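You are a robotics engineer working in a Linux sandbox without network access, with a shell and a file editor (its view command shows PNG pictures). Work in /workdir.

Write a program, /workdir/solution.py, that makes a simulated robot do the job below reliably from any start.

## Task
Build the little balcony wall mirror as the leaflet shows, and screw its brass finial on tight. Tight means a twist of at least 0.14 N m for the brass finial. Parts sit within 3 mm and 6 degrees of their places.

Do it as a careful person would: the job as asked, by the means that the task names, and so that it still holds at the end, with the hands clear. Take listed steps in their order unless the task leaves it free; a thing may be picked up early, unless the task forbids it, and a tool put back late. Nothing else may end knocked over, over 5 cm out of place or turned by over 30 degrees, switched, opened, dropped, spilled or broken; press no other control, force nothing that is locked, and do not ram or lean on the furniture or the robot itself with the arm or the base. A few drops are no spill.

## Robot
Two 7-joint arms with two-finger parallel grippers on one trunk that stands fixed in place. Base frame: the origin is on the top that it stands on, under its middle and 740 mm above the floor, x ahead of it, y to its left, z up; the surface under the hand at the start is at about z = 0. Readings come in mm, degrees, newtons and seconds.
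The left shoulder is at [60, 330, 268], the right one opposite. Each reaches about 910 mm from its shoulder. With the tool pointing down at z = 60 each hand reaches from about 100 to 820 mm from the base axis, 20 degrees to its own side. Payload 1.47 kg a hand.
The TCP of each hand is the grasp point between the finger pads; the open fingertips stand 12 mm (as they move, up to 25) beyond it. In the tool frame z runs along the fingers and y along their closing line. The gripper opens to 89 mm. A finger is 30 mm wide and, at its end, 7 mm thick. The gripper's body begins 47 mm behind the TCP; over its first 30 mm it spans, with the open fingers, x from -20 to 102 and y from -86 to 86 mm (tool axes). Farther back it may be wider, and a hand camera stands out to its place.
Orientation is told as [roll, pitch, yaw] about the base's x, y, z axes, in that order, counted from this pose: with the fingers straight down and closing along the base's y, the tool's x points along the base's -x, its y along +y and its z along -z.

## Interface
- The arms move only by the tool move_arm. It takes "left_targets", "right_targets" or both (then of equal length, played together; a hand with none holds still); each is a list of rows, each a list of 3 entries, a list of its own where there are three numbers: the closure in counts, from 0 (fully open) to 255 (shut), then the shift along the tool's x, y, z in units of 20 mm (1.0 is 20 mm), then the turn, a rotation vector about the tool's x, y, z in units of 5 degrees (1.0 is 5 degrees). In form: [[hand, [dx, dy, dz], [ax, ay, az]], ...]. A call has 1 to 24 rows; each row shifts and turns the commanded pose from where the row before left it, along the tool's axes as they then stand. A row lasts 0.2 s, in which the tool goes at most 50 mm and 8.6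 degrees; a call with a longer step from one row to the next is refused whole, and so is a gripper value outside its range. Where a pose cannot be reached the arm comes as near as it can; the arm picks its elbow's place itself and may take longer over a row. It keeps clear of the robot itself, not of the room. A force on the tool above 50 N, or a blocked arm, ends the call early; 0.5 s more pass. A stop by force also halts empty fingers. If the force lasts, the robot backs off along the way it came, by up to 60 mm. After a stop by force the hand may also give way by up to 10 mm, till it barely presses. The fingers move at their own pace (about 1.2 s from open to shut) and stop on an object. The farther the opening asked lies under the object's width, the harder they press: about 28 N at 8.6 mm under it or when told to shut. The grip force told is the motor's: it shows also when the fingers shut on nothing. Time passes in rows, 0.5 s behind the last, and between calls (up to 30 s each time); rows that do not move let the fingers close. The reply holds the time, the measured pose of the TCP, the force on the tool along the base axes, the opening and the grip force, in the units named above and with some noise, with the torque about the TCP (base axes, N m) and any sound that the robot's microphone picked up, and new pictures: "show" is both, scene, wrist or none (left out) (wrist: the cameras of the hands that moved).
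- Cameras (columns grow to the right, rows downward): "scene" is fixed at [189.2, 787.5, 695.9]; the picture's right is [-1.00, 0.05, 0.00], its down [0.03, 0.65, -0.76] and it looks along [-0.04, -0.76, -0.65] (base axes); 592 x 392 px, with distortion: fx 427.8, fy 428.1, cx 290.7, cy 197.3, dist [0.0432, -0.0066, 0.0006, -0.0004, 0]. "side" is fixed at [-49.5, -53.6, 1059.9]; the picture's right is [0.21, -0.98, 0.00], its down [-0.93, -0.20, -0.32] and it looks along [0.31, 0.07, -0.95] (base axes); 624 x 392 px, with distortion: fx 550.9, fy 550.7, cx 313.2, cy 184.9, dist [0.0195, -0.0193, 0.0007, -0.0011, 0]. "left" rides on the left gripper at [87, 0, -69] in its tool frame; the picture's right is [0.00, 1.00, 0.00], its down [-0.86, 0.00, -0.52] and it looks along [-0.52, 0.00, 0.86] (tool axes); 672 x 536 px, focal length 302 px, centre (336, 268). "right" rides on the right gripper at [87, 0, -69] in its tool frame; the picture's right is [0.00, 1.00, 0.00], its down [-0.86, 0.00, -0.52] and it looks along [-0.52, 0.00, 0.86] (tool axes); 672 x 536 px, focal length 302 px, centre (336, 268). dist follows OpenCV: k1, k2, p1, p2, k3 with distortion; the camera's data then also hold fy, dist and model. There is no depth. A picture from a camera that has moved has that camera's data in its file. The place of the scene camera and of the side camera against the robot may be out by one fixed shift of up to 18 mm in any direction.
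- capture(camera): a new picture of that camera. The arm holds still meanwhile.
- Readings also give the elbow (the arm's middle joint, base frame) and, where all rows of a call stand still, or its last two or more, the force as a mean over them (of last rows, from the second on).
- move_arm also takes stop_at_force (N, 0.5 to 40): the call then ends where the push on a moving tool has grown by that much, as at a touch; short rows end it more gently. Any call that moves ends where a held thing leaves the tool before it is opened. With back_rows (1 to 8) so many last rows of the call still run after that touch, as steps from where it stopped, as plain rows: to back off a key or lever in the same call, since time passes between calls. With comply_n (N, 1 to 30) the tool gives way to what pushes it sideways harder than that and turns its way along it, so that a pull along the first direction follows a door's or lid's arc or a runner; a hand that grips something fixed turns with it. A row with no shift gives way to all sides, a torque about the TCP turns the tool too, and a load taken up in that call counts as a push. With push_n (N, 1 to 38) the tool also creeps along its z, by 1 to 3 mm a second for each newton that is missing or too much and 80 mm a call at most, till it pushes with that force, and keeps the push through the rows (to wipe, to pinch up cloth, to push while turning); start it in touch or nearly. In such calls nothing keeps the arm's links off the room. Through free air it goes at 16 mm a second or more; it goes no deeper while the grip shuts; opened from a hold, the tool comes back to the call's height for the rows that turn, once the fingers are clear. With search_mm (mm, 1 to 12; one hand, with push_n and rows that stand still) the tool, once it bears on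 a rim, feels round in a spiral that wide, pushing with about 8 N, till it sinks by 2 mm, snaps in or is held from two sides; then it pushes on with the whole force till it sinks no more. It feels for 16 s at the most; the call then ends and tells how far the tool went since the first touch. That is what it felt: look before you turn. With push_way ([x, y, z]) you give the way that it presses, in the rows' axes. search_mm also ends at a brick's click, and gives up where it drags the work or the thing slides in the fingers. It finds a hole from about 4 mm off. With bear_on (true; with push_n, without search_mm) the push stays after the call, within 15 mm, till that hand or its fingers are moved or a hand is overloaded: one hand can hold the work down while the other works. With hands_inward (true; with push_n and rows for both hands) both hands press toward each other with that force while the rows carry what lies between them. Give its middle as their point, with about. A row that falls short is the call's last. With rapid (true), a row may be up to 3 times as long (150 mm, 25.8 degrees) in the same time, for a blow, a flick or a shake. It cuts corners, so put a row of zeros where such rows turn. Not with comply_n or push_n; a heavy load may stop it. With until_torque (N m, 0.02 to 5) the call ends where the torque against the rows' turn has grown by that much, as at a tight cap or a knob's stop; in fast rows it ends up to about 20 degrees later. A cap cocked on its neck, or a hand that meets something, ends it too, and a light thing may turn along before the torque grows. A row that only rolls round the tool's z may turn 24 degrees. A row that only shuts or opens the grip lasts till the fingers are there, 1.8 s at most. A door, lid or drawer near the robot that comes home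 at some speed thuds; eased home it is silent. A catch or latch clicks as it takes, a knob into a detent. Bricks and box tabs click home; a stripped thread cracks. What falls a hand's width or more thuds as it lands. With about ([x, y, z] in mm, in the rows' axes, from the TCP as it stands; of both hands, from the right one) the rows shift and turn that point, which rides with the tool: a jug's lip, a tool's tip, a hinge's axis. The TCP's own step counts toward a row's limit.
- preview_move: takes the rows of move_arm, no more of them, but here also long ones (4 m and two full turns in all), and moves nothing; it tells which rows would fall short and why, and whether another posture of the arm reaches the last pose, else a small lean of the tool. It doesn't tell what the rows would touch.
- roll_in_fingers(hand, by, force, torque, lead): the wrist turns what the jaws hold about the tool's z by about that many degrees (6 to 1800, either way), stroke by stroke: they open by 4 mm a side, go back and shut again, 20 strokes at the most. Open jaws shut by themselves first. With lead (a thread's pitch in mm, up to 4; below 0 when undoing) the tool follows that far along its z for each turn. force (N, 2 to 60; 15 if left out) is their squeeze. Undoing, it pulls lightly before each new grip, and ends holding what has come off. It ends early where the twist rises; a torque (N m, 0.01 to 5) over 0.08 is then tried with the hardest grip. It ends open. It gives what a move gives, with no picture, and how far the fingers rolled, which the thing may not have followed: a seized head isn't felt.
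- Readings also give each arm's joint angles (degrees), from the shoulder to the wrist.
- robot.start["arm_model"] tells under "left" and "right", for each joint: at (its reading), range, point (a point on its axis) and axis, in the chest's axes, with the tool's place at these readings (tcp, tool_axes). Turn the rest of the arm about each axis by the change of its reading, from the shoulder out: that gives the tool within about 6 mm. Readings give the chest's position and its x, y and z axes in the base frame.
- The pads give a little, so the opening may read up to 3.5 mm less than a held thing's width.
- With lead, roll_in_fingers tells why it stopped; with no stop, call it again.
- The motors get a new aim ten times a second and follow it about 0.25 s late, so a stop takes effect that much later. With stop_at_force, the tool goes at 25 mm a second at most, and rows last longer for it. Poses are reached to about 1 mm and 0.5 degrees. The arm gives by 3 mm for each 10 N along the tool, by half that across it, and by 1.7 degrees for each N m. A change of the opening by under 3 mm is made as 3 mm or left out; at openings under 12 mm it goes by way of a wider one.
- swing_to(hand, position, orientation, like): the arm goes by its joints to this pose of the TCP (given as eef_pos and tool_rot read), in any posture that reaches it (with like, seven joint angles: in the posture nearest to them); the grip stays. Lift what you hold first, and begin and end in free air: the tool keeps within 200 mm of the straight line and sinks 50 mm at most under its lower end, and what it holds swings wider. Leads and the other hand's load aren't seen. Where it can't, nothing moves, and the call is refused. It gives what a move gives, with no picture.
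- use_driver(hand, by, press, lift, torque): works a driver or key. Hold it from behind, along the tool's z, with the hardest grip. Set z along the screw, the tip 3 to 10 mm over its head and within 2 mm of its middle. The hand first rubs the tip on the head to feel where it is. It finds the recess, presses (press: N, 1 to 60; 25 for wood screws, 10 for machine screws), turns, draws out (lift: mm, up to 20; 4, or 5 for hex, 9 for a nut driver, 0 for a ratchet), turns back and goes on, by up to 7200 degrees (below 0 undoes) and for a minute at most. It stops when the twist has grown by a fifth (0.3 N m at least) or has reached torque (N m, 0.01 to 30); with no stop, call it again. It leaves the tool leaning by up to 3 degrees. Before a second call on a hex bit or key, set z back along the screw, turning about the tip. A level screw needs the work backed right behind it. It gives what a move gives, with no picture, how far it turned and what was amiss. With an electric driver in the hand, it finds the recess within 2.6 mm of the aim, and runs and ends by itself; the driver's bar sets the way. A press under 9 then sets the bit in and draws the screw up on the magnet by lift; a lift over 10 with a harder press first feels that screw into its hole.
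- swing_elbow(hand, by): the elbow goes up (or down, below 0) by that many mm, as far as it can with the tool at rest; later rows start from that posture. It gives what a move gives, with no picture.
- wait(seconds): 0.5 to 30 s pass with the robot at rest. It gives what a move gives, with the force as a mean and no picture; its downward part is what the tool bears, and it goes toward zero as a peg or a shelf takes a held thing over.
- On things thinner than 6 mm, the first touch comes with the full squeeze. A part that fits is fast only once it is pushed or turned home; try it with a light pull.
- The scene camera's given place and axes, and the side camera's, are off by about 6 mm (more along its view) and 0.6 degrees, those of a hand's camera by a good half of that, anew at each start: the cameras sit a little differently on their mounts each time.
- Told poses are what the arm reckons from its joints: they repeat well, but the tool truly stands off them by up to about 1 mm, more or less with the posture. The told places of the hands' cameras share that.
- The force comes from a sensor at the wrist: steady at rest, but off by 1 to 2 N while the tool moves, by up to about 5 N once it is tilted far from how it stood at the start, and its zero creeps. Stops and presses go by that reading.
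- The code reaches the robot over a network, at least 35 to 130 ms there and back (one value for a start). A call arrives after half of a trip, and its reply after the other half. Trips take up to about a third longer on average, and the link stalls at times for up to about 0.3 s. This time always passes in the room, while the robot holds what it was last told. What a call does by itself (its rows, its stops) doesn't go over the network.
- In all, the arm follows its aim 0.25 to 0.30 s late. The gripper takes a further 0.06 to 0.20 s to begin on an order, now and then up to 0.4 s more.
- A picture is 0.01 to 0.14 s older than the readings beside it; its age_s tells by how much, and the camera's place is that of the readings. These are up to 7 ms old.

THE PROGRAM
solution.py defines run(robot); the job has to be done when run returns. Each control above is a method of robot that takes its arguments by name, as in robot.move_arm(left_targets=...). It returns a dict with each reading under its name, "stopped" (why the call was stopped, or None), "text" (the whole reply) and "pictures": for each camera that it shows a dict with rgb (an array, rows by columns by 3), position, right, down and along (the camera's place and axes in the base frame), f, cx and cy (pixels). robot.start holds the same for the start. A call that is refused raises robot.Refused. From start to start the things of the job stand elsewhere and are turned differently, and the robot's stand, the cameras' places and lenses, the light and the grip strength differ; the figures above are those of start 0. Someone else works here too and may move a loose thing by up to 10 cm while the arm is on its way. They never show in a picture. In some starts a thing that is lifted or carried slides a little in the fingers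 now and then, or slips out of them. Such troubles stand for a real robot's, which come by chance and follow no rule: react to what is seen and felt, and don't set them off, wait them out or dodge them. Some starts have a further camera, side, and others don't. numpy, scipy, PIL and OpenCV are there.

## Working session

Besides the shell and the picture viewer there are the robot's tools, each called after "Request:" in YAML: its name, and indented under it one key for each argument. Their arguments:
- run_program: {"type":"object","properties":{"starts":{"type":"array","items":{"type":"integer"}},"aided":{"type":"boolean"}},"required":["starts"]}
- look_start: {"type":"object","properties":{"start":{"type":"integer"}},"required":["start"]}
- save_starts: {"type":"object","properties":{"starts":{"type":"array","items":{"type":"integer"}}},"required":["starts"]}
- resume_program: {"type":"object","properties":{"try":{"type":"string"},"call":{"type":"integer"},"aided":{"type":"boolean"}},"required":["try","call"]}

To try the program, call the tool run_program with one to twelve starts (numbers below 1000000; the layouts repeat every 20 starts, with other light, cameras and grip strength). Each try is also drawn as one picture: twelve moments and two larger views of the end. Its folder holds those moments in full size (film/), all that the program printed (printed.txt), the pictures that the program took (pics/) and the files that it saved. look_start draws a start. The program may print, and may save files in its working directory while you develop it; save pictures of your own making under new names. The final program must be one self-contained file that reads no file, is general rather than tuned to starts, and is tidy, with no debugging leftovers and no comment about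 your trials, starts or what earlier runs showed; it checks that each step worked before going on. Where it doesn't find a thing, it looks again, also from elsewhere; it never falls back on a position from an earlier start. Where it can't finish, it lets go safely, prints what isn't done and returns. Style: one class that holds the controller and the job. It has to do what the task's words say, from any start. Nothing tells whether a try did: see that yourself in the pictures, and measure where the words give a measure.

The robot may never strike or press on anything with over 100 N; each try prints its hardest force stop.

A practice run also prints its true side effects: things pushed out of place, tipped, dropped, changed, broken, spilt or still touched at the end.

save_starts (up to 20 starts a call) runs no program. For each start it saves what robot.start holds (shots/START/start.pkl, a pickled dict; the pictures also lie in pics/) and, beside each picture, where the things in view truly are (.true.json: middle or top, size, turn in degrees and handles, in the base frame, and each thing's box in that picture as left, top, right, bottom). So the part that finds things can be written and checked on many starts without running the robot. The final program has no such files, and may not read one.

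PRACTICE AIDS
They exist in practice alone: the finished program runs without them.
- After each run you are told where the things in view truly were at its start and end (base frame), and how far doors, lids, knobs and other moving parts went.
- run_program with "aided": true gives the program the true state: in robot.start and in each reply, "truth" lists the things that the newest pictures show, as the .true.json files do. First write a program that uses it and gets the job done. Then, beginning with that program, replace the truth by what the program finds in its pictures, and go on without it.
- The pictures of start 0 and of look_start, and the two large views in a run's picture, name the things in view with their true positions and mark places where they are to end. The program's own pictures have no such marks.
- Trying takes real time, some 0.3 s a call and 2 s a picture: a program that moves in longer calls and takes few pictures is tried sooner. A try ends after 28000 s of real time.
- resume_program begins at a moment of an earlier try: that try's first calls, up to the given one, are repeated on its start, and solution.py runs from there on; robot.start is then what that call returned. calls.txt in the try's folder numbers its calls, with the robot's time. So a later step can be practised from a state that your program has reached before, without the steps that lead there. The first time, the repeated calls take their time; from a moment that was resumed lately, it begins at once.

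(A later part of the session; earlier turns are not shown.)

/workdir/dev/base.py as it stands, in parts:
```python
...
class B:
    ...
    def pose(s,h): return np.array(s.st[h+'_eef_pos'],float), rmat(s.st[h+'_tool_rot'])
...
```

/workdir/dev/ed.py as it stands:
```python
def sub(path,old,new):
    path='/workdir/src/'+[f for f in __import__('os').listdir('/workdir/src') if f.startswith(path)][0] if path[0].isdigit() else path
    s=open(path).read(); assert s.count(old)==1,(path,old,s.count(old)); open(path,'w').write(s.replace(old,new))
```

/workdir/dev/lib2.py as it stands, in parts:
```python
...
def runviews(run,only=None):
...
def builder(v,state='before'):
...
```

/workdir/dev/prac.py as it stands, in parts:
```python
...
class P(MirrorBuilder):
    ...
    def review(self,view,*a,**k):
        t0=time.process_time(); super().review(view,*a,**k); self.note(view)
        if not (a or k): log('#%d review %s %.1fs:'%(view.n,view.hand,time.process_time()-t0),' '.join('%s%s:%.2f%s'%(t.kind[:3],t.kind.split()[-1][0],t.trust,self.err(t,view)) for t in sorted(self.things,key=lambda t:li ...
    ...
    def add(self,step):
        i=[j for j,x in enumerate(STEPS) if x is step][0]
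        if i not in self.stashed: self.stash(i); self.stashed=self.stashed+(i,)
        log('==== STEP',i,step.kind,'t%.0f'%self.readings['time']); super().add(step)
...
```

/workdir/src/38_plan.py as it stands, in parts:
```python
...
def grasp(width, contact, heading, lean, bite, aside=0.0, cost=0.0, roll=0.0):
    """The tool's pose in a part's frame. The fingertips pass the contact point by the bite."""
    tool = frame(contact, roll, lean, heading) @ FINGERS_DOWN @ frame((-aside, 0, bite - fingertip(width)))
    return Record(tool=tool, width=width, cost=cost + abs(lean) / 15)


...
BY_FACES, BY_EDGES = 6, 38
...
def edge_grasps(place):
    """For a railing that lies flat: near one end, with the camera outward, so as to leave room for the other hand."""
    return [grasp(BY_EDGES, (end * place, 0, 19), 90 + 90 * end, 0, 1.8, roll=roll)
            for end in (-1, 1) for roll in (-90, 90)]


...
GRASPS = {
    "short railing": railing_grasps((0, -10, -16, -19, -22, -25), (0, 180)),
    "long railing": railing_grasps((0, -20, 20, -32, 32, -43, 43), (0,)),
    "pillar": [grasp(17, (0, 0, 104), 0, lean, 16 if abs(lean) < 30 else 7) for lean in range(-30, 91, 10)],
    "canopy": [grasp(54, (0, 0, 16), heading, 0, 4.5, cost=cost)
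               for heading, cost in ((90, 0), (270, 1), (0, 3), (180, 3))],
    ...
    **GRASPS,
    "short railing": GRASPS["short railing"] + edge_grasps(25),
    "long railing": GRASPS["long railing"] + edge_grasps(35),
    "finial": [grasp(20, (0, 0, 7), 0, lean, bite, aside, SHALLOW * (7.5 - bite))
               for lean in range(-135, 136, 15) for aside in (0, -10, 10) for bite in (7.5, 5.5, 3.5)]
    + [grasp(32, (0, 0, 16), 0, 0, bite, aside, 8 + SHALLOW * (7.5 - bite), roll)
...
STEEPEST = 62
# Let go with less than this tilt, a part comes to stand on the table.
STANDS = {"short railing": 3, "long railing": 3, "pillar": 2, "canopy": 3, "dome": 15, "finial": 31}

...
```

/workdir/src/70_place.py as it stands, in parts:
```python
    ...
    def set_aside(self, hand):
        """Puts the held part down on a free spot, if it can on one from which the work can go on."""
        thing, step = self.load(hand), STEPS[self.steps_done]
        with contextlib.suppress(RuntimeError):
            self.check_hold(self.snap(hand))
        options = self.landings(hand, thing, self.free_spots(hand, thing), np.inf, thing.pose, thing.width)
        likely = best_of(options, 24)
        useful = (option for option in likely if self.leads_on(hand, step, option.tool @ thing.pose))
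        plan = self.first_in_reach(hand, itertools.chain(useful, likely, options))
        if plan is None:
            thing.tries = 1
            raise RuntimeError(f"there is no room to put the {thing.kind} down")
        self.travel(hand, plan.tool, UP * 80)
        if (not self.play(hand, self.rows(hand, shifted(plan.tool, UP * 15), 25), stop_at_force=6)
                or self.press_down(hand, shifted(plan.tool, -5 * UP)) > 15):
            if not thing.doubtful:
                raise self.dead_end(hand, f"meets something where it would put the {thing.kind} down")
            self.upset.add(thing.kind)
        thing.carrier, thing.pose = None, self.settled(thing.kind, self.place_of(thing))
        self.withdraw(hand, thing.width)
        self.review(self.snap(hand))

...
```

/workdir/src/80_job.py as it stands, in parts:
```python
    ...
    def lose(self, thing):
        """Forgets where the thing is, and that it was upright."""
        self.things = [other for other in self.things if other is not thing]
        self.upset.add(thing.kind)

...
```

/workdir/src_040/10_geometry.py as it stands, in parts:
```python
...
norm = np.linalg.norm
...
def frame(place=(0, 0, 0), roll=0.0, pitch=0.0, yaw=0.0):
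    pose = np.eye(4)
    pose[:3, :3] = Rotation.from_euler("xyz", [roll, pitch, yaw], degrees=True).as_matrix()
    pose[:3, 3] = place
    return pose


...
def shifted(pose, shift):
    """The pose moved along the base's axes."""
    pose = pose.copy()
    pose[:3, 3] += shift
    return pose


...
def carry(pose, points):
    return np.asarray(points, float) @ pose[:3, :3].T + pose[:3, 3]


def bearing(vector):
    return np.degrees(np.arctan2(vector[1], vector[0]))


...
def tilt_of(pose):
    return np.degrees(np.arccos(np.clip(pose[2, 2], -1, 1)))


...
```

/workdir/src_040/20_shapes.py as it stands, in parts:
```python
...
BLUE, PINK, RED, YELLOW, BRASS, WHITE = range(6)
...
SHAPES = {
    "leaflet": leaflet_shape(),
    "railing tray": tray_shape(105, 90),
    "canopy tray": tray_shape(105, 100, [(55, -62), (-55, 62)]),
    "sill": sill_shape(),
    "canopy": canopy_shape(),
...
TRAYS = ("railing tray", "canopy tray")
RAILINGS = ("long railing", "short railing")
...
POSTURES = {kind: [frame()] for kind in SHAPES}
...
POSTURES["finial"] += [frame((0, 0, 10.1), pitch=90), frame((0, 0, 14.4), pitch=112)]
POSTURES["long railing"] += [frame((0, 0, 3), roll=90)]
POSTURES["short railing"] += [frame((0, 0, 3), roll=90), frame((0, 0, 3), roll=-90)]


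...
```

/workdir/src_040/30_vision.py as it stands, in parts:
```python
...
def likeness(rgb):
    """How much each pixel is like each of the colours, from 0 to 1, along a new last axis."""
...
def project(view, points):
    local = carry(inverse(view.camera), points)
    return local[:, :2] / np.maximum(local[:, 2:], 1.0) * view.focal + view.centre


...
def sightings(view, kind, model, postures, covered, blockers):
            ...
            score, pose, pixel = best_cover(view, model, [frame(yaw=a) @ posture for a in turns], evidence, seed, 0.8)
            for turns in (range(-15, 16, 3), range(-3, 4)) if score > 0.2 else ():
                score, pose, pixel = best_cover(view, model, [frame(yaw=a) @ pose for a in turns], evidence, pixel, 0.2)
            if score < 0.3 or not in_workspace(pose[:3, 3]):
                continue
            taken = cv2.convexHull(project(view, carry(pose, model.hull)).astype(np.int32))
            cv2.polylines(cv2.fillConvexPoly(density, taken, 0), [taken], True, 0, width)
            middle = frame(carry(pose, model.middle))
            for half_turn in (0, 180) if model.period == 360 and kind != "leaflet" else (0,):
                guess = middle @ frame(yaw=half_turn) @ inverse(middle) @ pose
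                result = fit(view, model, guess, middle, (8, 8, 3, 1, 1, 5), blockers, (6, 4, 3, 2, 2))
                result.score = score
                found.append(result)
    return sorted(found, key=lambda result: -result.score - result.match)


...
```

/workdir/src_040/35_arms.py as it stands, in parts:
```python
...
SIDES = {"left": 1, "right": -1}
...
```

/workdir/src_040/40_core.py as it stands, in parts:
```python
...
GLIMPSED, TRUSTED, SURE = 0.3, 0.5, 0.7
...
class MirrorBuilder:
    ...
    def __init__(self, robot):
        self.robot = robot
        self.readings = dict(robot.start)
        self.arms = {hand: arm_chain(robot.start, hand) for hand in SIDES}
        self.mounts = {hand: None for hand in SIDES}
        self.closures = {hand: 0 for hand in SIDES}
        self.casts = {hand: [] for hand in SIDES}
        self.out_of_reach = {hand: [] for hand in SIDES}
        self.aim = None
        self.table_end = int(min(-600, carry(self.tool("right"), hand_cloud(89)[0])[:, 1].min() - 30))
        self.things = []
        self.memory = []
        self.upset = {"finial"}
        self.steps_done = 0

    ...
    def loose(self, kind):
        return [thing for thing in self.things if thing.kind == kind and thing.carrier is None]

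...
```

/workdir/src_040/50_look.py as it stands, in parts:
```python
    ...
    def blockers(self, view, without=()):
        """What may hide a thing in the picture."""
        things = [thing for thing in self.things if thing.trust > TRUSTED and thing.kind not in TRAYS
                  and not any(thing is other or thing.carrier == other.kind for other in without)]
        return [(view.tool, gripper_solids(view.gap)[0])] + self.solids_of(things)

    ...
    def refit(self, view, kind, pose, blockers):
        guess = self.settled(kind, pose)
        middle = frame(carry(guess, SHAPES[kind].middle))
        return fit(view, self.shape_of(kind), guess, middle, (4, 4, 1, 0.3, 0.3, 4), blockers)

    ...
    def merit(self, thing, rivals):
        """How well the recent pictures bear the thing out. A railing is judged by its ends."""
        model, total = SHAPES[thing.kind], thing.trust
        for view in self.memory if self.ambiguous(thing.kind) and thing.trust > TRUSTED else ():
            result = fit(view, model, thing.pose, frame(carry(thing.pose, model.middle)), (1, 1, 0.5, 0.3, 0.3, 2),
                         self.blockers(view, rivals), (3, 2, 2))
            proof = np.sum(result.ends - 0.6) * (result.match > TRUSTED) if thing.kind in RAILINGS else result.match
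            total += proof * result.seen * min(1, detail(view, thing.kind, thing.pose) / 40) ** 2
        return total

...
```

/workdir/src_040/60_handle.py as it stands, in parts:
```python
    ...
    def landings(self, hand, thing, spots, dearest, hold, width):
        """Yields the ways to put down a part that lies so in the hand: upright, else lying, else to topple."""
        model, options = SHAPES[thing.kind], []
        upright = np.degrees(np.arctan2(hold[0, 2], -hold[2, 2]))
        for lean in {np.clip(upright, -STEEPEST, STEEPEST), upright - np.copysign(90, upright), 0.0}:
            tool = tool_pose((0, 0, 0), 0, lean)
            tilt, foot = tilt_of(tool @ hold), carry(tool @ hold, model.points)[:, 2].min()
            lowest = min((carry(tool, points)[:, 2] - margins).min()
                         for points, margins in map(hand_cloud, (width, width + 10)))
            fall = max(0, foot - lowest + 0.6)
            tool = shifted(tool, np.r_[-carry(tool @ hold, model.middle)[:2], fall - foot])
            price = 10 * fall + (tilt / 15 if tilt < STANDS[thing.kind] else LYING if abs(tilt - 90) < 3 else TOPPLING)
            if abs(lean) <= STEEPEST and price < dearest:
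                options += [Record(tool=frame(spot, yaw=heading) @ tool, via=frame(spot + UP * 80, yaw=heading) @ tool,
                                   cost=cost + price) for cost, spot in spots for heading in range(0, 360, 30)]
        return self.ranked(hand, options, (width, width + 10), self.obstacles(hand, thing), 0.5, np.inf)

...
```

```bash
cd /workdir && python3 - <<'E'
exec(open('dev/ed.py').read())
sub('20',"""POSTURES["long railing"] += [frame((0, 0, 3), roll=90)]
POSTURES["short railing"] += [frame((0, 0, 3), roll=90), frame((0, 0, 3), roll=-90)]
""","""POSTURES["long railing"] += [frame((0, 0, 3), roll=roll) for roll in (90, -90)]
POSTURES["short railing"] += [frame((0, 0, 3), roll=roll) for roll in (90, -90)]
POSTURES["short railing"] += [frame((0, 0, 36), pitch=pitch) for pitch in (90, -90)]
""")
sub('30',"""            for half_turn in (0, 180) if model.period == 360 and kind != "leaflet" else (0,):""",
"""            for half_turn in (0, 180) if model.period and kind not in TRAYS + ("leaflet",) else (0,):""")
sub('20',"""POSTURES["long railing"] += [frame((0, 0, 3), roll=roll) for roll in (90, -90)]
""","""POSTURES["long railing"] += [frame((0, 0, 3), roll=90)]
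""")
sub('50',"""\"\"\"How well the recent pictures bear the thing out. A railing is judged by its ends.\"\"\"
        model, total = SHAPES[thing.kind], thing.trust
""","""\"\"\"How well the recent pictures bear the thing out. Railings that surely stand are judged by their ends.\"\"\"
        model, total = SHAPES[thing.kind], thing.trust
""")
sub('50',"""proof = np.sum(result.ends - 0.6) * (result.match > TRUSTED) if thing.kind in RAILINGS else result.match""",
"""proof = result.match if thing.kind in self.upset else np.sum(result.ends - 0.6) * (result.match > TRUSTED)""")
sub('80',"""        self.upset.add(thing.kind)

""","""        self.upset.add(thing.kind)
        self.memory = []

""")
sub('60',"""        self.out_of_reach = {hand: [] for hand in SIDES}
""","""        self.out_of_reach = {hand: [] for hand in SIDES}
        self.lose(thing)
""")
sub('60',"""        for lean in {np.clip(upright, -STEEPEST, STEEPEST), upright - np.copysign(90, upright), 0.0}:""",
"""        for lean in {np.clip(upright, -most, most) for most in (0, 30, STEEPEST)} | {upright - np.copysign(90, upright)}:""")
sub('38',"""{"short railing": 3, "long railing": 3,""","""{"short railing": 45, "long railing": 30,""")
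sub('38',"""    "short railing": GRASPS["short railing"] + edge_grasps(25),
""","""    "short railing": GRASPS["short railing"] + edge_grasps(25)
    + [grasp(BY_FACES, (-20 * end, 0, 22), heading, end * lean * (1 - heading / 90), 9)
       for end in (-1, 1) for heading in (0, 180) for lean in (45, 60)],
""")
E
cat > dev/t56.py <<'E'
# replay of reviews after a railing was toppled
exec(open('/workdir/dev/lib2.py').read())
SETS=((62,101,116),(63,101,115),(66,166,211),(69,313,331),(69,458,476),(70,105,135),(70,229,265),(44,114,156),(44,217,243))
for s,a,z in SETS:
    V=runviews('041_start%d'%s,range(a,z+1)); v=V[a]
    x=[x for x in v.truth if 'railing' in x['name'] and 'tray' not in x['name'] and x.get('tilt',0)>60][0]; k=x['name']; m=SHAPES[k]
    b=builder(v,'before'); b.upset|={k}; out=[]
    for t in b.things: t.close=False
    b.things=[t for t in b.things if t.kind!=k or t.carrier]; t0=time.time()
    for n,v in V.items():
        b.readings.update(v.readings); b.review(v,[RAILINGS]); T=b.loose(k)
        if not T: out.append('%d:-'%n); continue
        t=T[0]; e=norm(carry(t.pose,m.middle)-x['centre'])
        out.append('%d:e%.0f,t%.0f,z%.0f,x%.0f,%.2f'%(n,e,tilt_of(t.pose),bearing(t.pose[:3,2]),bearing(t.pose[:3,0]),t.trust))
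    print(s,k,x['centre'],x['yaw'],'%.1fs/view'%((time.time()-t0)/len(V)),' '.join(out),flush=True)
E
timeout 560 python3 dev/t56.py
```

```text
62 short railing [386.0, 181.0, 3.0] 134.0 2.9s/view 101:e4,t90,z45,x135,0.65 104:e2,t90,z44,x134,0.75 108:e1,t90,z44,x134,0.83 112:e1,t90,z44,x134,0.83 116:e1,t90,z44,x134,0.84
63 short railing [266.0, 553.0, 3.0] -68.0 1.9s/view 101:- 103:- 105:e1,t90,z22,x-68,0.65 107:- 109:- 111:e21,t0,z76,x-68,0.73 113:e21,t0,z76,x-68,0.73 115:e21,t0,z76,x-68,0.73
66 long railing [520.0, 213.0, 3.0] 151.0 1.1s/view 166:e18,t0,z85,x-29,0.57 169:e5,t90,z-119,x-29,0.57 171:e4,t90,z-119,x-29,0.57 178:e4,t90,z-119,x-29,0.54 191:e22,t0,z151,x-29,0.73 194:e1,t90,z-119,x-29,0.79 208:e1,t90,z-119,x-29,0.56 211:e0,t90,z-119,x-29,0.79
69 short railing [378.0, 211.0, 3.0] -10.0 2.0s/view 313:e40,t90,z169,x64,0.89 316:e1,t90,z80,x-10,0.73 328:e0,t90,z80,x-10,0.71 331:e1,t90,z80,x-10,0.90
69 long railing [409.0, 192.0, 3.0] 79.0 0.9s/view 458:e3,t90,z-11,x79,0.88 461:e1,t90,z-11,x79,0.79 473:e0,t90,z-11,x79,0.64 476:e1,t90,z-11,x79,0.88
70 short railing [429.0, 175.0, 3.0] -122.0 2.1s/view 105:e3,t90,z-31,x-121,0.74 108:e1,t90,z-31,x-121,0.70 120:e0,t90,z-32,x-122,0.73 132:e1,t90,z-31,x-121,0.72 135:e1,t90,z-31,x-121,0.90
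70 long railing [460.0, 128.0, 3.0] 27.0 0.7s/view 229:e2,t90,z-62,x28,0.57 231:e3,t90,z-62,x28,0.59 233:e3,t90,z118,x-152,0.71 235:e2,t90,z118,x-152,0.78 237:e2,t90,z118,x-152,0.78 240:e1,t90,z118,x-152,0.59 242:e1,t90,z118,x-152,0.59 244:e3,t90,z118,x-152,0.59 246:e2,t90,z118,x-152,0.71 248:e2,t90,z117,x-152,0.77 250:e1,t90,z118,x-152,0.77 262:e1,t90,z118,x-152,0.63 265:e0,t90,z118,x-152,0.88
44 short railing [346.0, 486.0, 3.0] 37.0 1.2s/view 114:- 116:e1,t90,z126,x36,0.54 118:e2,t90,z127,x37,0.62 120:e1,t90,z127,x37,0.66 122:e5,t90,z127,x37,0.75 124:e3,t90,z127,x37,0.75 127:e3,t90,z127,x37,0.77 129:e3,t90,z127,x37,0.77 131:e3,t90,z127,x37,0.77 133:e1,t90,z127,x37,0.77 135:e1,t90,z127,x37,0.77 137:e5,t90,z127,x37,0.77 139:e4,t90,z127,x37,0.77 146:e40,t90,z-143,x-143,0.77 153:e3,t90,z127,x37,0.61 156:e1,t90,z127,x37,0.78
44 short railing [363.0, -504.0, 36.0] 60.0 0.2s/view 217:e0,t90,z60,x74,0.98 220:e0,t90,z60,x74,0.98 222:e0,t90,z60,x74,0.98 224:e0,t90,z60,x74,0.98 226:e0,t90,z60,x74,0.98 228:e0,t90,z60,x74,0.98 230:e0,t90,z60,x74,0.98 232:e0,t90,z60,x74,0.98 234:e0,t90,z60,x74,0.98 238:e0,t90,z60,x74,0.98 240:e0,t90,z60,x74,0.98 243:e2,t90,z-119,x21,0.74
```

```bash
cd /workdir && cat > dev/t57.py <<'E'
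exec(open('/workdir/dev/lib2.py').read())
ims=[]
for s,n,yaw,roll in ((70,135,-122,90),(69,331,-10,-90),(70,265,27,-90),(66,194,151,-90)):
    v=runviews('041_start%d'%s,[n])[n]
    x=[x for x in v.truth if 'railing' in x['name'] and 'tray' not in x['name'] and x.get('tilt',0)>60][0]; k=x['name']; m=SHAPES[k]
    b=builder(v,'before'); b.things=[]; R=[]
    for yaw in (0,180):
      for roll in (90,-90):
        P=frame(yaw=x['yaw']+yaw)@frame(roll=roll); P=shifted(P,x['centre']-carry(P,m.middle)); R.append(b.refit(v,k,P,b.blockers(v)))
    r=max(R,key=lambda r:r.match); side=3*np.sign(r.pose[2,1])
    X,Z=np.meshgrid(np.arange(-82,82,1/8),np.arange(42,-4,-1/8))
    px=project(v,carry(r.pose,np.c_[X.ravel(),np.full(X.size,side),Z.ravel()])).astype(np.float32).reshape(*X.shape,2)
    im=cv2.remap(v.image,px[...,0],px[...,1],cv2.INTER_CUBIC); L=likeness(im)[:,abs(X[0])<15].mean(1)
    y=L[:,YELLOW]>0.5*L[:,YELLOW].max(); print(k,Z[1:,0][y[1:]!=y[:-1]],L[:,YELLOW].max(),L[:,BRASS].max())
    ims.append(im.clip(0,255).astype(np.uint8)[::2,::2,::-1])
cv2.imwrite('/workdir/pics/a.png',np.vstack([np.hstack(ims[:2]),np.hstack(ims[2:])]))
E
python3 dev/t57.py
```

```text
short railing [36.38 34.62 10.12  8.5 ] 1.0 1.0
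short railing [36.12 34.75 10.12  8.62] 1.0 1.0
long railing [36.12 34.5  10.    8.38] 1.0 1.0
long railing [35.88 34.75  9.25  9.  ] 0.9558997 1.0
```

View /workdir/pics/a.png

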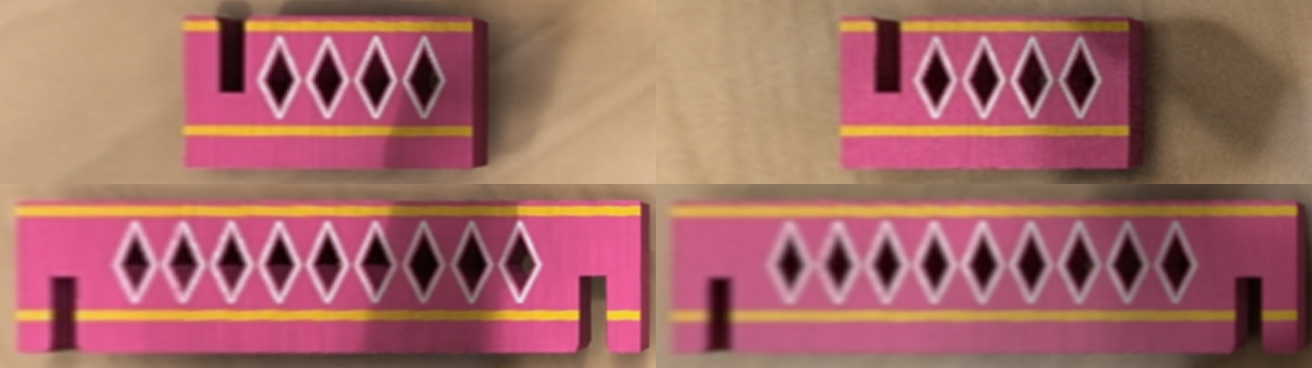

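```bash
cd /workdir; ls; wc -l src/*.py; awk 'length>120{print FILENAME": "FNR}' src/*.py; diff -r src src_040 | head -400
```

```text
dev
mk.sh
mont.py
pics
runs
shots
solution.py
src
src_027
src_032
src_036
src_037
src_040
start0
tab.py
  103 src/10_geometry.py
  278 src/20_shapes.py
  300 src/30_vision.py
  108 src/35_arms.py
  138 src/38_plan.py
  227 src/40_core.py
  188 src/50_look.py
  145 src/60_handle.py
  127 src/65_pick.py
  227 src/70_place.py
   59 src/80_job.py
 1900 total
src/60_handle.py: 90
diff -r src/20_shapes.py src_040/20_shapes.py
223,224c223
< POSTURES["short railing"] += [frame((0, 0, 3), roll=roll) for roll in (90, -90)]
< POSTURES["short railing"] += [frame((0, 0, 36), pitch=pitch) for pitch in (90, -90)]
---
> POSTURES["short railing"] += [frame((0, 0, 3), roll=90), frame((0, 0, 3), roll=-90)]
diff -r src/30_vision.py src_040/30_vision.py
240c240
<             for half_turn in (0, 180) if model.period and kind not in TRAYS + ("leaflet",) else (0,):
---
>             for half_turn in (0, 180) if model.period == 360 and kind != "leaflet" else (0,):
diff -r src/38_plan.py src_040/38_plan.py
13,16d12
< # The widths of a railing between the fingers.
< BY_FACES, BY_EDGES = 6, 38
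< 
< 
18c14
<     return [grasp(BY_FACES, (x, 0, 30), heading, lean, 9, cost=abs(x) / 25)
---
>     return [grasp(6, (x, 0, 30), heading, lean, 9, cost=abs(x) / 25)
22,27d17
< def edge_grasps(place):
<     """For a railing that lies flat: near one end, with the camera outward, so as to leave room for the other hand."""
<     return [grasp(BY_EDGES, (end * place, 0, 19), 90 + 90 * end, 0, 1.8, roll=roll)
<             for end in (-1, 1) for roll in (-90, 90)]
< 
< 
47c37
< # Grasps that serve only to bring a part to a better place. The finial is taken across at any angle, or by its ends.
---
> # Grasps that serve only to bring a part to a better place: across the finial at any angle, or by its ends.
50,53d39
<     "short railing": GRASPS["short railing"] + edge_grasps(25)
<     + [grasp(BY_FACES, (-20 * end, 0, 22), heading, end * lean * (1 - heading / 90), 9)
<        for end in (-1, 1) for heading in (0, 180) for lean in (45, 60)],
<     "long railing": GRASPS["long railing"] + edge_grasps(35),
67c53
< STANDS = {"short railing": 45, "long railing": 30, "pillar": 2, "canopy": 3, "dome": 15, "finial": 31}
---
> STANDS = {"short railing": 3, "long railing": 3, "pillar": 2, "canopy": 3, "dome": 15, "finial": 31}
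diff -r src/50_look.py src_040/50_look.py
90c90
<         """How well the recent pictures bear the thing out. Railings that surely stand are judged by their ends."""
---
>         """How well the recent pictures bear the thing out. A railing is judged by its ends."""
95c95
<             proof = result.match if thing.kind in self.upset else np.sum(result.ends - 0.6) * (result.match > TRUSTED)
---
>             proof = np.sum(result.ends - 0.6) * (result.match > TRUSTED) if thing.kind in RAILINGS else result.match
diff -r src/60_handle.py src_040/60_handle.py
90c90
<         for lean in {np.clip(upright, -most, most) for most in (0, 30, STEEPEST)} | {upright - np.copysign(90, upright)}:
---
>         for lean in {np.clip(upright, -STEEPEST, STEEPEST), upright - np.copysign(90, upright), 0.0}:
143d142
<         self.lose(thing)
diff -r src/65_pick.py src_040/65_pick.py
36,41c36,37
<             thing, tool = found
<             thing.tries = tries
<             self.clasp(hand, thing, tool, plan.grasp.width)
<             self.move(hand, shifted(tool, UP * 15), 4.0)
<             self.move(hand, shifted(tool, UP * 60))
<             self.check_hold(self.snap(hand))
---
>             found[0].tries = tries
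>             self.grip(hand, *found, plan.grasp.width)
43c39
<     def clasp(self, hand, thing, tool, width):
---
>     def grip(self, hand, thing, tool, width):
50d45
<         thing.pose = thing.taken = inverse(self.tool(hand)) @ self.place_of(thing)
51a47,50
>         thing.pose = thing.taken = inverse(self.tool(hand)) @ thing.pose
>         self.move(hand, shifted(tool, UP * 15), 4.0)
>         self.move(hand, shifted(tool, UP * 60))
>         self.check_hold(self.snap(hand))
91,106d89
<     def hand_over(self, hand):
<         """Turns a railing that is held by its edges upright in the air, where the other hand takes it from above."""
<         thing, other = self.load(hand), OTHER[hand]
<         giver = inverse(thing.pose)
<         self.travel(hand, frame((430, 0, 300), yaw=-SIDES[hand] * 90 - bearing(giver[:3, 2])) @ giver)
<         self.check_hold(self.snap(hand))
<         taker = self.place_of(thing) @ grasp(BY_FACES, (-giver[0, 3], 0, 30), 90 - 90 * np.sign(giver[0, 3]), 0, 9).tool
<         self.set_gap(other, BY_FACES + 20)
<         self.travel(other, taker, UP * 60)
<         with contextlib.suppress(RuntimeError):
<             self.clasp(other, thing, taker, BY_FACES)
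<         empty = OTHER[thing.hand]
<         self.set_gap(empty, self.gap(empty) + 16)
<         self.move(empty, self.tool(empty) @ frame((0, 0, -70)))
<         self.park(empty)
< 
108c91
<         """Takes the step's part and gives it. With one hold it gets two tries at its seat, or none."""
---
>         """Takes the step's part and tells in which hand. With one hold it gets two tries at its seat, or none."""
110,119c93,97
<             for thing in filter(None, map(self.load, SIDES)):
<                 thing.tries -= 1
<                 if thing.width == BY_EDGES and not thing.doubtful:
<                     self.hand_over(thing.hand)
<                 elif thing.width == BY_FACES and thing.doubtful:
<                     with contextlib.suppress(RuntimeError):
<                         self.show_hold(thing.hand)
<                 if thing.tries >= 0:
<                     return thing
<                 self.set_aside(thing.hand)
---
>             for hand in filter(self.load, SIDES):
>                 self.load(hand).tries -= 1
>                 if self.load(hand).tries >= 0:
>                     return hand
>                 self.set_aside(hand)
diff -r src/70_place.py src_040/70_place.py
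40c40,43
<             self.check_hold(self.snap(hand))
---
>             if thing.kind in RAILINGS and thing.doubtful:
>                 self.show_hold(hand)
>             else:
>                 self.check_hold(self.snap(hand))
diff -r src/80_job.py src_040/80_job.py
9c9
<             thing = self.fetch(step)
---
>             thing = self.load(self.fetch(step))
20d19
<         self.memory = []
36c35
<     def persist(self, action, *arguments, tries=12):
---
>     def persist(self, action, *arguments, tries=8):
```

```bash
cd /workdir; cat src/10_geometry.py src/20_shapes.py
```

```text
"""Builds the balcony wall mirror: short railings, long railing, pillars, canopy, dome, finial.

Lengths are in mm and angles in degrees. A pose is a 4 x 4 matrix in the base frame.
Every thing is found by fitting its shape to the pictures of the hand cameras.
"""
import contextlib
import functools
import itertools
from types import SimpleNamespace as Record

import cv2
import numpy as np
from scipy.optimize import least_squares
from scipy.spatial.transform import Rotation

inverse = np.linalg.inv
norm = np.linalg.norm
UP = np.array([0.0, 0.0, 1.0])


# ---------------------------------------------------------------- poses

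def frame(place=(0, 0, 0), roll=0.0, pitch=0.0, yaw=0.0):
    pose = np.eye(4)
    pose[:3, :3] = Rotation.from_euler("xyz", [roll, pitch, yaw], degrees=True).as_matrix()
    pose[:3, 3] = place
    return pose


def pose_of(place, axes):
    pose = frame(place)
    pose[:3, :3] = Rotation.from_matrix(np.transpose(axes)).as_matrix()
    return pose


def twist(vector):
    """The pose given by a shift and a rotation vector."""
    pose = np.eye(4)
    pose[:3, :3] = cv2.Rodrigues(np.radians(np.asarray(vector[3:6], float)))[0]
    pose[:3, 3] = vector[:3]
    return pose


def untwist(pose):
    return np.r_[pose[:3, 3], Rotation.from_matrix(pose[:3, :3]).as_rotvec(degrees=True)]


def shifted(pose, shift):
    """The pose moved along the base's axes."""
    pose = pose.copy()
    pose[:3, 3] += shift
    return pose


def spun(pose, centre, angle):
    """The pose turned clockwise about the upright through the centre."""
    return frame(centre, yaw=-angle) @ shifted(pose, -centre)


def between(start, goal, share):
    pose = start @ twist(untwist(inverse(start) @ goal) * [0, 0, 0, share, share, share])
    return shifted(pose, share * (goal[:3, 3] - start[:3, 3]))


def line(start, goal):
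    """Poses about every 20 mm along the straight way."""
    return [between(start, goal, share) for share in np.linspace(0, 1, int(apart(start, goal)[0] / 20) + 4)]


def apart(one, other):
    """Distance and angle between two poses."""
    step = untwist(inverse(one) @ other)
    return norm(step[:3]), norm(step[3:])


def carry(pose, points):
    return np.asarray(points, float) @ pose[:3, :3].T + pose[:3, 3]


def bearing(vector):
    return np.degrees(np.arctan2(vector[1], vector[0]))


def wrapped(angle):
    return (angle + 180) % 360 - 180


def tilt_of(pose):
    return np.degrees(np.arccos(np.clip(pose[2, 2], -1, 1)))


def heading_of(tool):
    return bearing(tool[:3, 1]) - 90


FINGERS_DOWN = np.diag([-1.0, 1.0, -1.0, 1.0])


def tool_pose(place, heading, lean=0.0):
    """The hand camera looks toward the heading; a lean above 0 raises the camera's side."""
    return frame(place, 0, lean, heading) @ FINGERS_DOWN


# ---------------------------------------------------------------- shapes

BLUE, PINK, RED, YELLOW, BRASS, WHITE = range(6)

# Kinds of edges. Beyond a hollow one it is darker; those at its ends tell one railing from another.
PLAIN, HOLLOW, END = range(3)


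def solid(x, y, z, rounding=0.0):
    """A box by its three spans (a lone number is a span about 0), its upright corners rounded."""
    spans = np.array([(-s, s) if np.isscalar(s) else sorted(s) for s in (x, y, z)], float)
    return Record(low=spans[:, 0], high=spans[:, 1], rounding=rounding)


def rod(radius, z, x=0.0, y=0.0):
    return solid((x - radius, x + radius), (y - radius, y + radius), z, radius)


def edge(start, end, normal, colour, kind=PLAIN, spacing=3.0):
    """Samples of a sharp edge, as rows of point, direction, face normal, colour and kind.

    Seen from outside, the face lies to the left of the edge.
    """
    start, end = np.array(start, float), np.array(end, float)
    length = norm(end - start)
    count = max(2, round(length / spacing))
    return [np.r_[start + (end - start) * (i + 0.5) / count, (end - start) / length, normal, colour, kind]
            for i in range(count)]


def rectangle(x, y, z, colour, inset=1.0, spacing=3.0):
    """The four edges of a level face, short of its corners."""
    (x0, x1), (y0, y1) = x, y
    sides = [((x0 + inset, y0), (x1 - inset, y0)), ((x1, y0 + inset), (x1, y1 - inset)),
             ((x1 - inset, y1), (x0 + inset, y1)), ((x0, y1 - inset), (x0, y0 + inset))]
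    return [row for a, b in sides for row in edge((*a, z), (*b, z), UP, colour, spacing=spacing)]


def circle(radius, z, colour, face, x=0.0, y=0.0, count=16):
    """A round edge of a "top" or "bottom" face, of a "hole", or of the wall "above" or "below" it."""
    rows = []
    for angle in np.linspace(0, 2 * np.pi, count, endpoint=False):
        out = np.array([np.cos(angle), np.sin(angle), 0])
        normal, way = {"top": (UP, 1), "hole": (UP, -1), "bottom": (-UP, -1),
                       "above": (out, 1), "below": (out, -1)}[face]
        kind = HOLLOW if face == "hole" else PLAIN
        rows.append(np.r_[(x, y, z) + radius * out, way * np.cross(UP, out), normal, colour, kind])
    return rows


def flank(profile, colour, spacing=2.0):
    """Samples of a turned surface, as rows of radius, height, radial and axial normal and colour."""
    rows = []
    for a, b in zip(np.array(profile, float), np.array(profile[1:], float)):
        length = norm(b - a)
        count = max(1, round(length / spacing))
        rows += [np.r_[a + (b - a) * (i + 0.5) / count, (b - a)[::-1] * (1, -1) / length, colour]
                 for i in range(count)]
    return rows


def surface(solids, spacing):
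    """Points all over the solids."""
    clouds = []
    for box in solids:
        grids = [np.linspace(a, b, int((b - a) / spacing) + 2) for a, b in zip(box.low, box.high)]
        points = np.stack(np.meshgrid(*grids), -1).reshape(-1, 3)
        points = points[((points == box.low) | (points == box.high)).any(1)]
        core = np.clip(points[:, :2], box.low[:2] + box.rounding, box.high[:2] - box.rounding)
        out = points[:, :2] - core
        points[:, :2] = core + out * np.minimum(1, box.rounding / (norm(out, axis=1, keepdims=True) + 1e-9))
        clouds.append(points)
    return np.vstack(clouds)


def turned(profile):
    angles = np.linspace(0, 2 * np.pi, 16, endpoint=False)
    return np.array([(r * np.cos(a), r * np.sin(a), z) for r, z in profile for a in angles])


def shape(colour, solids, edges, flanks=(), hull=None, period=360):
    """Solids block sight and motion, the hull spans what shows the colour, the look repeats by the period.

    Riders are other shapes, each with its pose on this one.
    """
    hull = surface(solids, 400.0) if hull is None else hull
    return Record(colour=colour, solids=solids, edges=np.array(edges), flanks=np.array(flanks).reshape(-1, 5),
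                  hull=hull, middle=(hull.min(0) + hull.max(0)) / 2, points=surface(solids, 10.0), period=period,
                  riders=[])


def sill_shape():
    """The origin is on the table under the stud; the wall stands on the side of +y."""
    rows = rectangle((-85, 85), (-58, 36), 18, BLUE, inset=5, spacing=4.5)
    rows += rectangle((-72, 72), (26.2, 34), 118, BLUE, spacing=6)
    rows += edge((-12, 25, 118), (-12, -9, 118), UP, BLUE) + edge((12, -9, 118), (12, 25, 118), UP, BLUE)
    rows += edge((-11, -9.9, 118), (11, -9.9, 118), UP, BLUE)
    for s in (-1, 1):
        low, high = (22, 114)[::s]
        rows += edge((s * 72, 26.2, low), (s * 72, 26.2, high), (0, -1, 0), BLUE, spacing=6)
        rows += edge((s * 72, 34, low), (s * 72, 34, high), (s, 0, 0), BLUE, spacing=6)
        rows += edge((-s * 60, -40 + s * 3.35, 18), (s * 60, -40 + s * 3.35, 18), UP, BLUE, HOLLOW)
        rows += edge((s * 78.4, -40 + s * 2, 18), (s * 78.4, -40 - s * 2, 18), UP, BLUE, HOLLOW)
        rows += circle(3.8, 18, BLUE, "hole", s * 46, -18, 12)
        for x in (-66, 66):
            front, back = (19, -35)[::s]
            rows += edge((x + s * 3.3, front, 18), (x + s * 3.3, back, 18), UP, BLUE, HOLLOW)
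            rows += edge((x - s * 2, -16 + s * 36.3, 18), (x + s * 2, -16 + s * 36.3, 18), UP, BLUE, HOLLOW)
    body = [solid(85, (-58, 36), (0, 18), 4), solid(72, (26.2, 34), (18, 118)), solid(12, (-9.9, 26.2), (108, 118))]
    return shape(BLUE, body + [rod(3, (118, 176))], rows, flank([(3, 142), (3, 174)], BRASS), surface(body, 400.0))


def railing_shape(half, notches, depth, period):
    """The origin is under the middle; the notches are open at the top, or at the bottom."""
    ends = np.sort(np.r_[-half, half, np.add(notches, 4.7), np.add(notches, -4.7)]).reshape(-1, 2)
    tops, feet = (ends, [(-half, half)]) if depth[1] > 19 else ([(-half, half)], ends)
    rows = []
    for span in tops:
        rows += rectangle(span, (-3, 3), 38, PINK, inset=0.8, spacing=2)
    for s in (-1, 1):
        for a, b in feet:
            a, b = (b - 1, a + 1)[::s]
            rows += edge((a, s * 3, 0), (b, s * 3, 0), (0, s, 0), PINK)
        for a, b in tops:
            a, b = (a + 1, b - 1)[::s]
            rows += edge((a, s * 3, 38), (b, s * 3, 38), (0, s, 0), PINK)
        rows += edge((s * half, -2 * s, 0), (s * half, 2 * s, 0), (s, 0, 0), PINK, spacing=0.6)
        rows += edge((s * half, -2 * s, 38), (s * half, 2 * s, 38), UP, PINK, spacing=0.8)
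        for side in (-1, 1):
            low, high = (1, 37)[::s * side]
            rows += edge((s * half, side * 3, low), (s * half, side * 3, high), (s, 0, 0), PINK)
            rows += edge((s * half, side * 3, high), (s * half, side * 3, low), (0, side, 0), PINK)
            low, high = (depth[0] + 2, depth[1] - 2)[::s * side]
            for x in np.subtract(notches, s * 3.4):
                rows += edge((x, side * 3, high), (x, side * 3, low), (0, side, 0), PINK, spacing=1.5)
    posts = np.sort(np.r_[-half, half, np.add(notches, 3.4), np.add(notches, -3.4)]).reshape(-1, 2)
    rail = solid(half, 3, (0, 19) if depth[1] > 19 else (19, 38))
    rows = [np.r_[row[:10], END] if abs(row[4]) > 0.5 else row for row in rows]
    return shape(PINK, [solid(span, 3, depth) for span in posts] + [rail], rows, period=period)


def pillar_shape():
    """The origin is at the end of the lower tenon."""
    flanks = flank([(8.5, 10), (8.5, 18)], YELLOW, 1.0) + flank([(8.5, 100), (8.5, 108)], YELLOW, 1.0)
    flanks += flank([(6.8, 34), (6.8, 84)], YELLOW, 4.0)
    rows = circle(8.5, 9, YELLOW, "above", count=24) + circle(8.5, 109, YELLOW, "top", count=24)
    rows += circle(8.5, 109, YELLOW, "below") + circle(8.5, 9, YELLOW, "bottom")
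    for z in (51, 67):
        rows += circle(7.0, z - 1.1, YELLOW, "below") + circle(7.0, z + 1.1, YELLOW, "above")
    solids = [rod(3.5, (0, 118)), rod(6.7, (9, 109)), rod(8.5, (9, 19)), rod(8.5, (99, 109))]
    return shape(YELLOW, solids, rows, flanks, turned([(8, 9), (8, 109)]), period=0)


def canopy_shape():
    """The origin is under the stud's hole; the pillars' holes lie on the side of -y."""
    rows = rectangle((-80, 80), (-50, 36), 10, RED, inset=5) + rectangle((-27, 27), (-27, 27), 22, YELLOW, spacing=2)
    rows += circle(3.35, 22, YELLOW, "hole")
    for s in (-1, 1):
        rows += [np.r_[row[:10], PLAIN] for row in circle(4.4, 10, RED, "hole", s * 46, -18)]
    plate = solid(80, (-50, 36), (0, 10), 4)
    return shape(RED, [plate, solid(27, 27, (10, 22))], rows, hull=surface([plate], 400.0))


def dome_shape():
    """The origin is under the hole."""
    angles = np.radians(np.arange(3, 76, 3))
    profile = list(zip(24.8 * np.cos(angles), 8.8 + 19.6 * np.sin(angles)))
    rows = circle(3.35, 26.9, WHITE, "hole") + circle(24.8, 11, WHITE, "above", count=48)
    rows += circle(24.9, 10.5, WHITE, "top", count=48)
    solids = [rod(24.2, (4, 10.5)), rod(18, (0, 22)), rod(8, (0, 26))]
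    return shape(WHITE, solids, rows, flank(profile, WHITE, 0.5), turned(profile + [(18, 0)]), period=0)


def finial_shape():
    """The origin is under the hole."""
    profile = [(10.1, 0.6), (10.1, 13.2), (4.3, 17.5), (7, 21.5), (1, 32)]
    flanks = flank(profile[:2], BRASS, 0.8) + flank([(6.7, 22), (1.5, 31.1)], BRASS, 0.8)
    rows = circle(10.1, 0.1, BRASS, "above", count=32) + circle(10.1, 0.1, BRASS, "bottom", count=20)
    rows += circle(10.1, 13.6, BRASS, "top", count=32) + circle(7, 21.5, BRASS, "bottom", count=12)
    solids = [rod(10.1, (0, 13.6)), rod(4.3, (13, 26)), rod(1, (26, 32))]
    return shape(BRASS, solids, rows, flanks, turned(profile), period=0)


def tray_shape(x, y, pegs=()):
    rims = [solid(x, (s * (y - 5), s * y), (0, 13)) for s in (-1, 1)]
    rims += [solid((s * (x - 5), s * x), y, (0, 13)) for s in (-1, 1)]
    rows = rectangle((-x, x), (-y, y), 13, WHITE, inset=14, spacing=6)
    return shape(WHITE, [solid(x, y, (0, 5))] + rims + [rod(2.5, (0, 12), *peg) for peg in pegs], rows, period=180)


def leaflet_shape():
    """The origin is in the middle of the lower edge, with z out of the printed face."""
    corners = [(-210, 190, 0), (-210, 0, 0), (210, 0, 0), (210, 190, 0)]
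    rows = [row for a, b in zip(corners, corners[1:]) for row in edge(a, b, UP, WHITE, spacing=6)]
    return shape(WHITE, [solid(210, (0, 313), (-100, 0))], rows, hull=surface([solid(210, (0, 313), 1)], 400.0))


SHAPES = {
    "leaflet": leaflet_shape(),
    "railing tray": tray_shape(105, 90),
    "canopy tray": tray_shape(105, 100, [(55, -62), (-55, 62)]),
    "sill": sill_shape(),
    "canopy": canopy_shape(),
    "long railing": railing_shape(78, [-66, 66], (0, 19), 180),
    "short railing": railing_shape(36, [-24], (19, 38), 360),
    "pillar": pillar_shape(),
    "dome": dome_shape(),
    "finial": finial_shape(),
}
TRAYS = ("railing tray", "canopy tray")
RAILINGS = ("long railing", "short railing")
PAIRS = ("short railing", "pillar")

# Kinds that may be taken for each other are sorted out together; earlier families mask the later ones.
FAMILIES = [("leaflet",), ("sill",), TRAYS, ("canopy",), RAILINGS, ("pillar",), ("dome",), ("finial",)]

# The ways in which a thing can rest on a floor at z = 0.
POSTURES = {kind: [frame()] for kind in SHAPES}
POSTURES["leaflet"] = [frame(roll=58)]
POSTURES["pillar"] = [frame((0, 0, 2)), frame((0, 0, 8.5), pitch=90)]
POSTURES["finial"] += [frame((0, 0, 10.1), pitch=90), frame((0, 0, 14.4), pitch=112)]
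POSTURES["long railing"] += [frame((0, 0, 3), roll=90)]
POSTURES["short railing"] += [frame((0, 0, 3), roll=roll) for roll in (90, -90)]
POSTURES["short railing"] += [frame((0, 0, 36), pitch=pitch) for pitch in (90, -90)]


def with_riders(model, riders):
    hull = np.vstack([model.hull] + [carry(seat, rider.hull) for seat, rider in riders])
    return Record(**{**vars(model), "riders": riders, "hull": hull})


@functools.lru_cache(maxsize=None)
def likenesses(kind):
    """The turns about its own z after which a thing looks the same."""
    return [frame(yaw=angle) for angle in range(0, 360, SHAPES[kind].period or 15)]


def fingertip(gap):
    """How far the fingertips stand beyond the TCP."""
    return np.sqrt(55.0 ** 2 - (gap / 2 - 8.9) ** 2) - 30.0


def gripper_solids(gap):
    """Fingers, links and the front of the body, then the rest of the hand, in the tool's frame."""
    tip, half = fingertip(gap), gap / 2
    solids = [solid(20.5, 49.5, (-78, -47), 10)]
    for s in (-1, 1):
        solids += [solid(15, (s * half, s * (half + 7)), (tip - 39, tip)),
                   solid(12, (s * (half + 7), s * (half + 13.5)), (tip - 39, tip - 9)),
                   solid(14, (s * (half + 2), s * (half + 18)), (-48, tip - 39)),
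                   solid(8, (s * (half + 18), s * (54 + 0.38 * gap)), (-50 - 0.42 * gap, tip - 49))]
    rest = [solid(26, 50, (-120, -78), 12), solid(38, 48, (-165, -120), 25), rod(43, (-290, -165)),
            solid((-55, -25), 16, (-123, -80)), solid((72, 111), 15, (-100, -61)), solid((30, 75), 6, (-128, -90))]
    return solids, rest


def distance(points, box):
    """From each point to the solid; below 0 inside it."""
    out = np.maximum(box.low - points, points - box.high)
    flat = out[:, :2] + box.rounding
    side = norm(np.maximum(flat, 0), axis=1) + np.minimum(flat.max(1), 0) - box.rounding
    both = np.stack([side, out[:, 2]], 1)
    return norm(np.maximum(both, 0), axis=1) + np.minimum(both.max(1), 0)


def hidden(eye, points, solids, margin):
    """Which points the solids, grown by the margin, hide from the eye."""
    rays = eye - points
    rays[np.abs(rays) < 1e-9] = 1e-9
    blocked = np.zeros(len(points), bool)
    for box in solids:
        grow = margin - np.array([0.3, 0.3, 0]) * box.rounding * (margin < 0)
        a, b = (box.low - grow - points) / rays, (box.high + grow - points) / rays
        enter, leave = np.minimum(a, b).max(1), np.maximum(a, b).min(1)
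        blocked |= (leave > np.maximum(enter, 0)) & (enter < 1)
    return blocked
```

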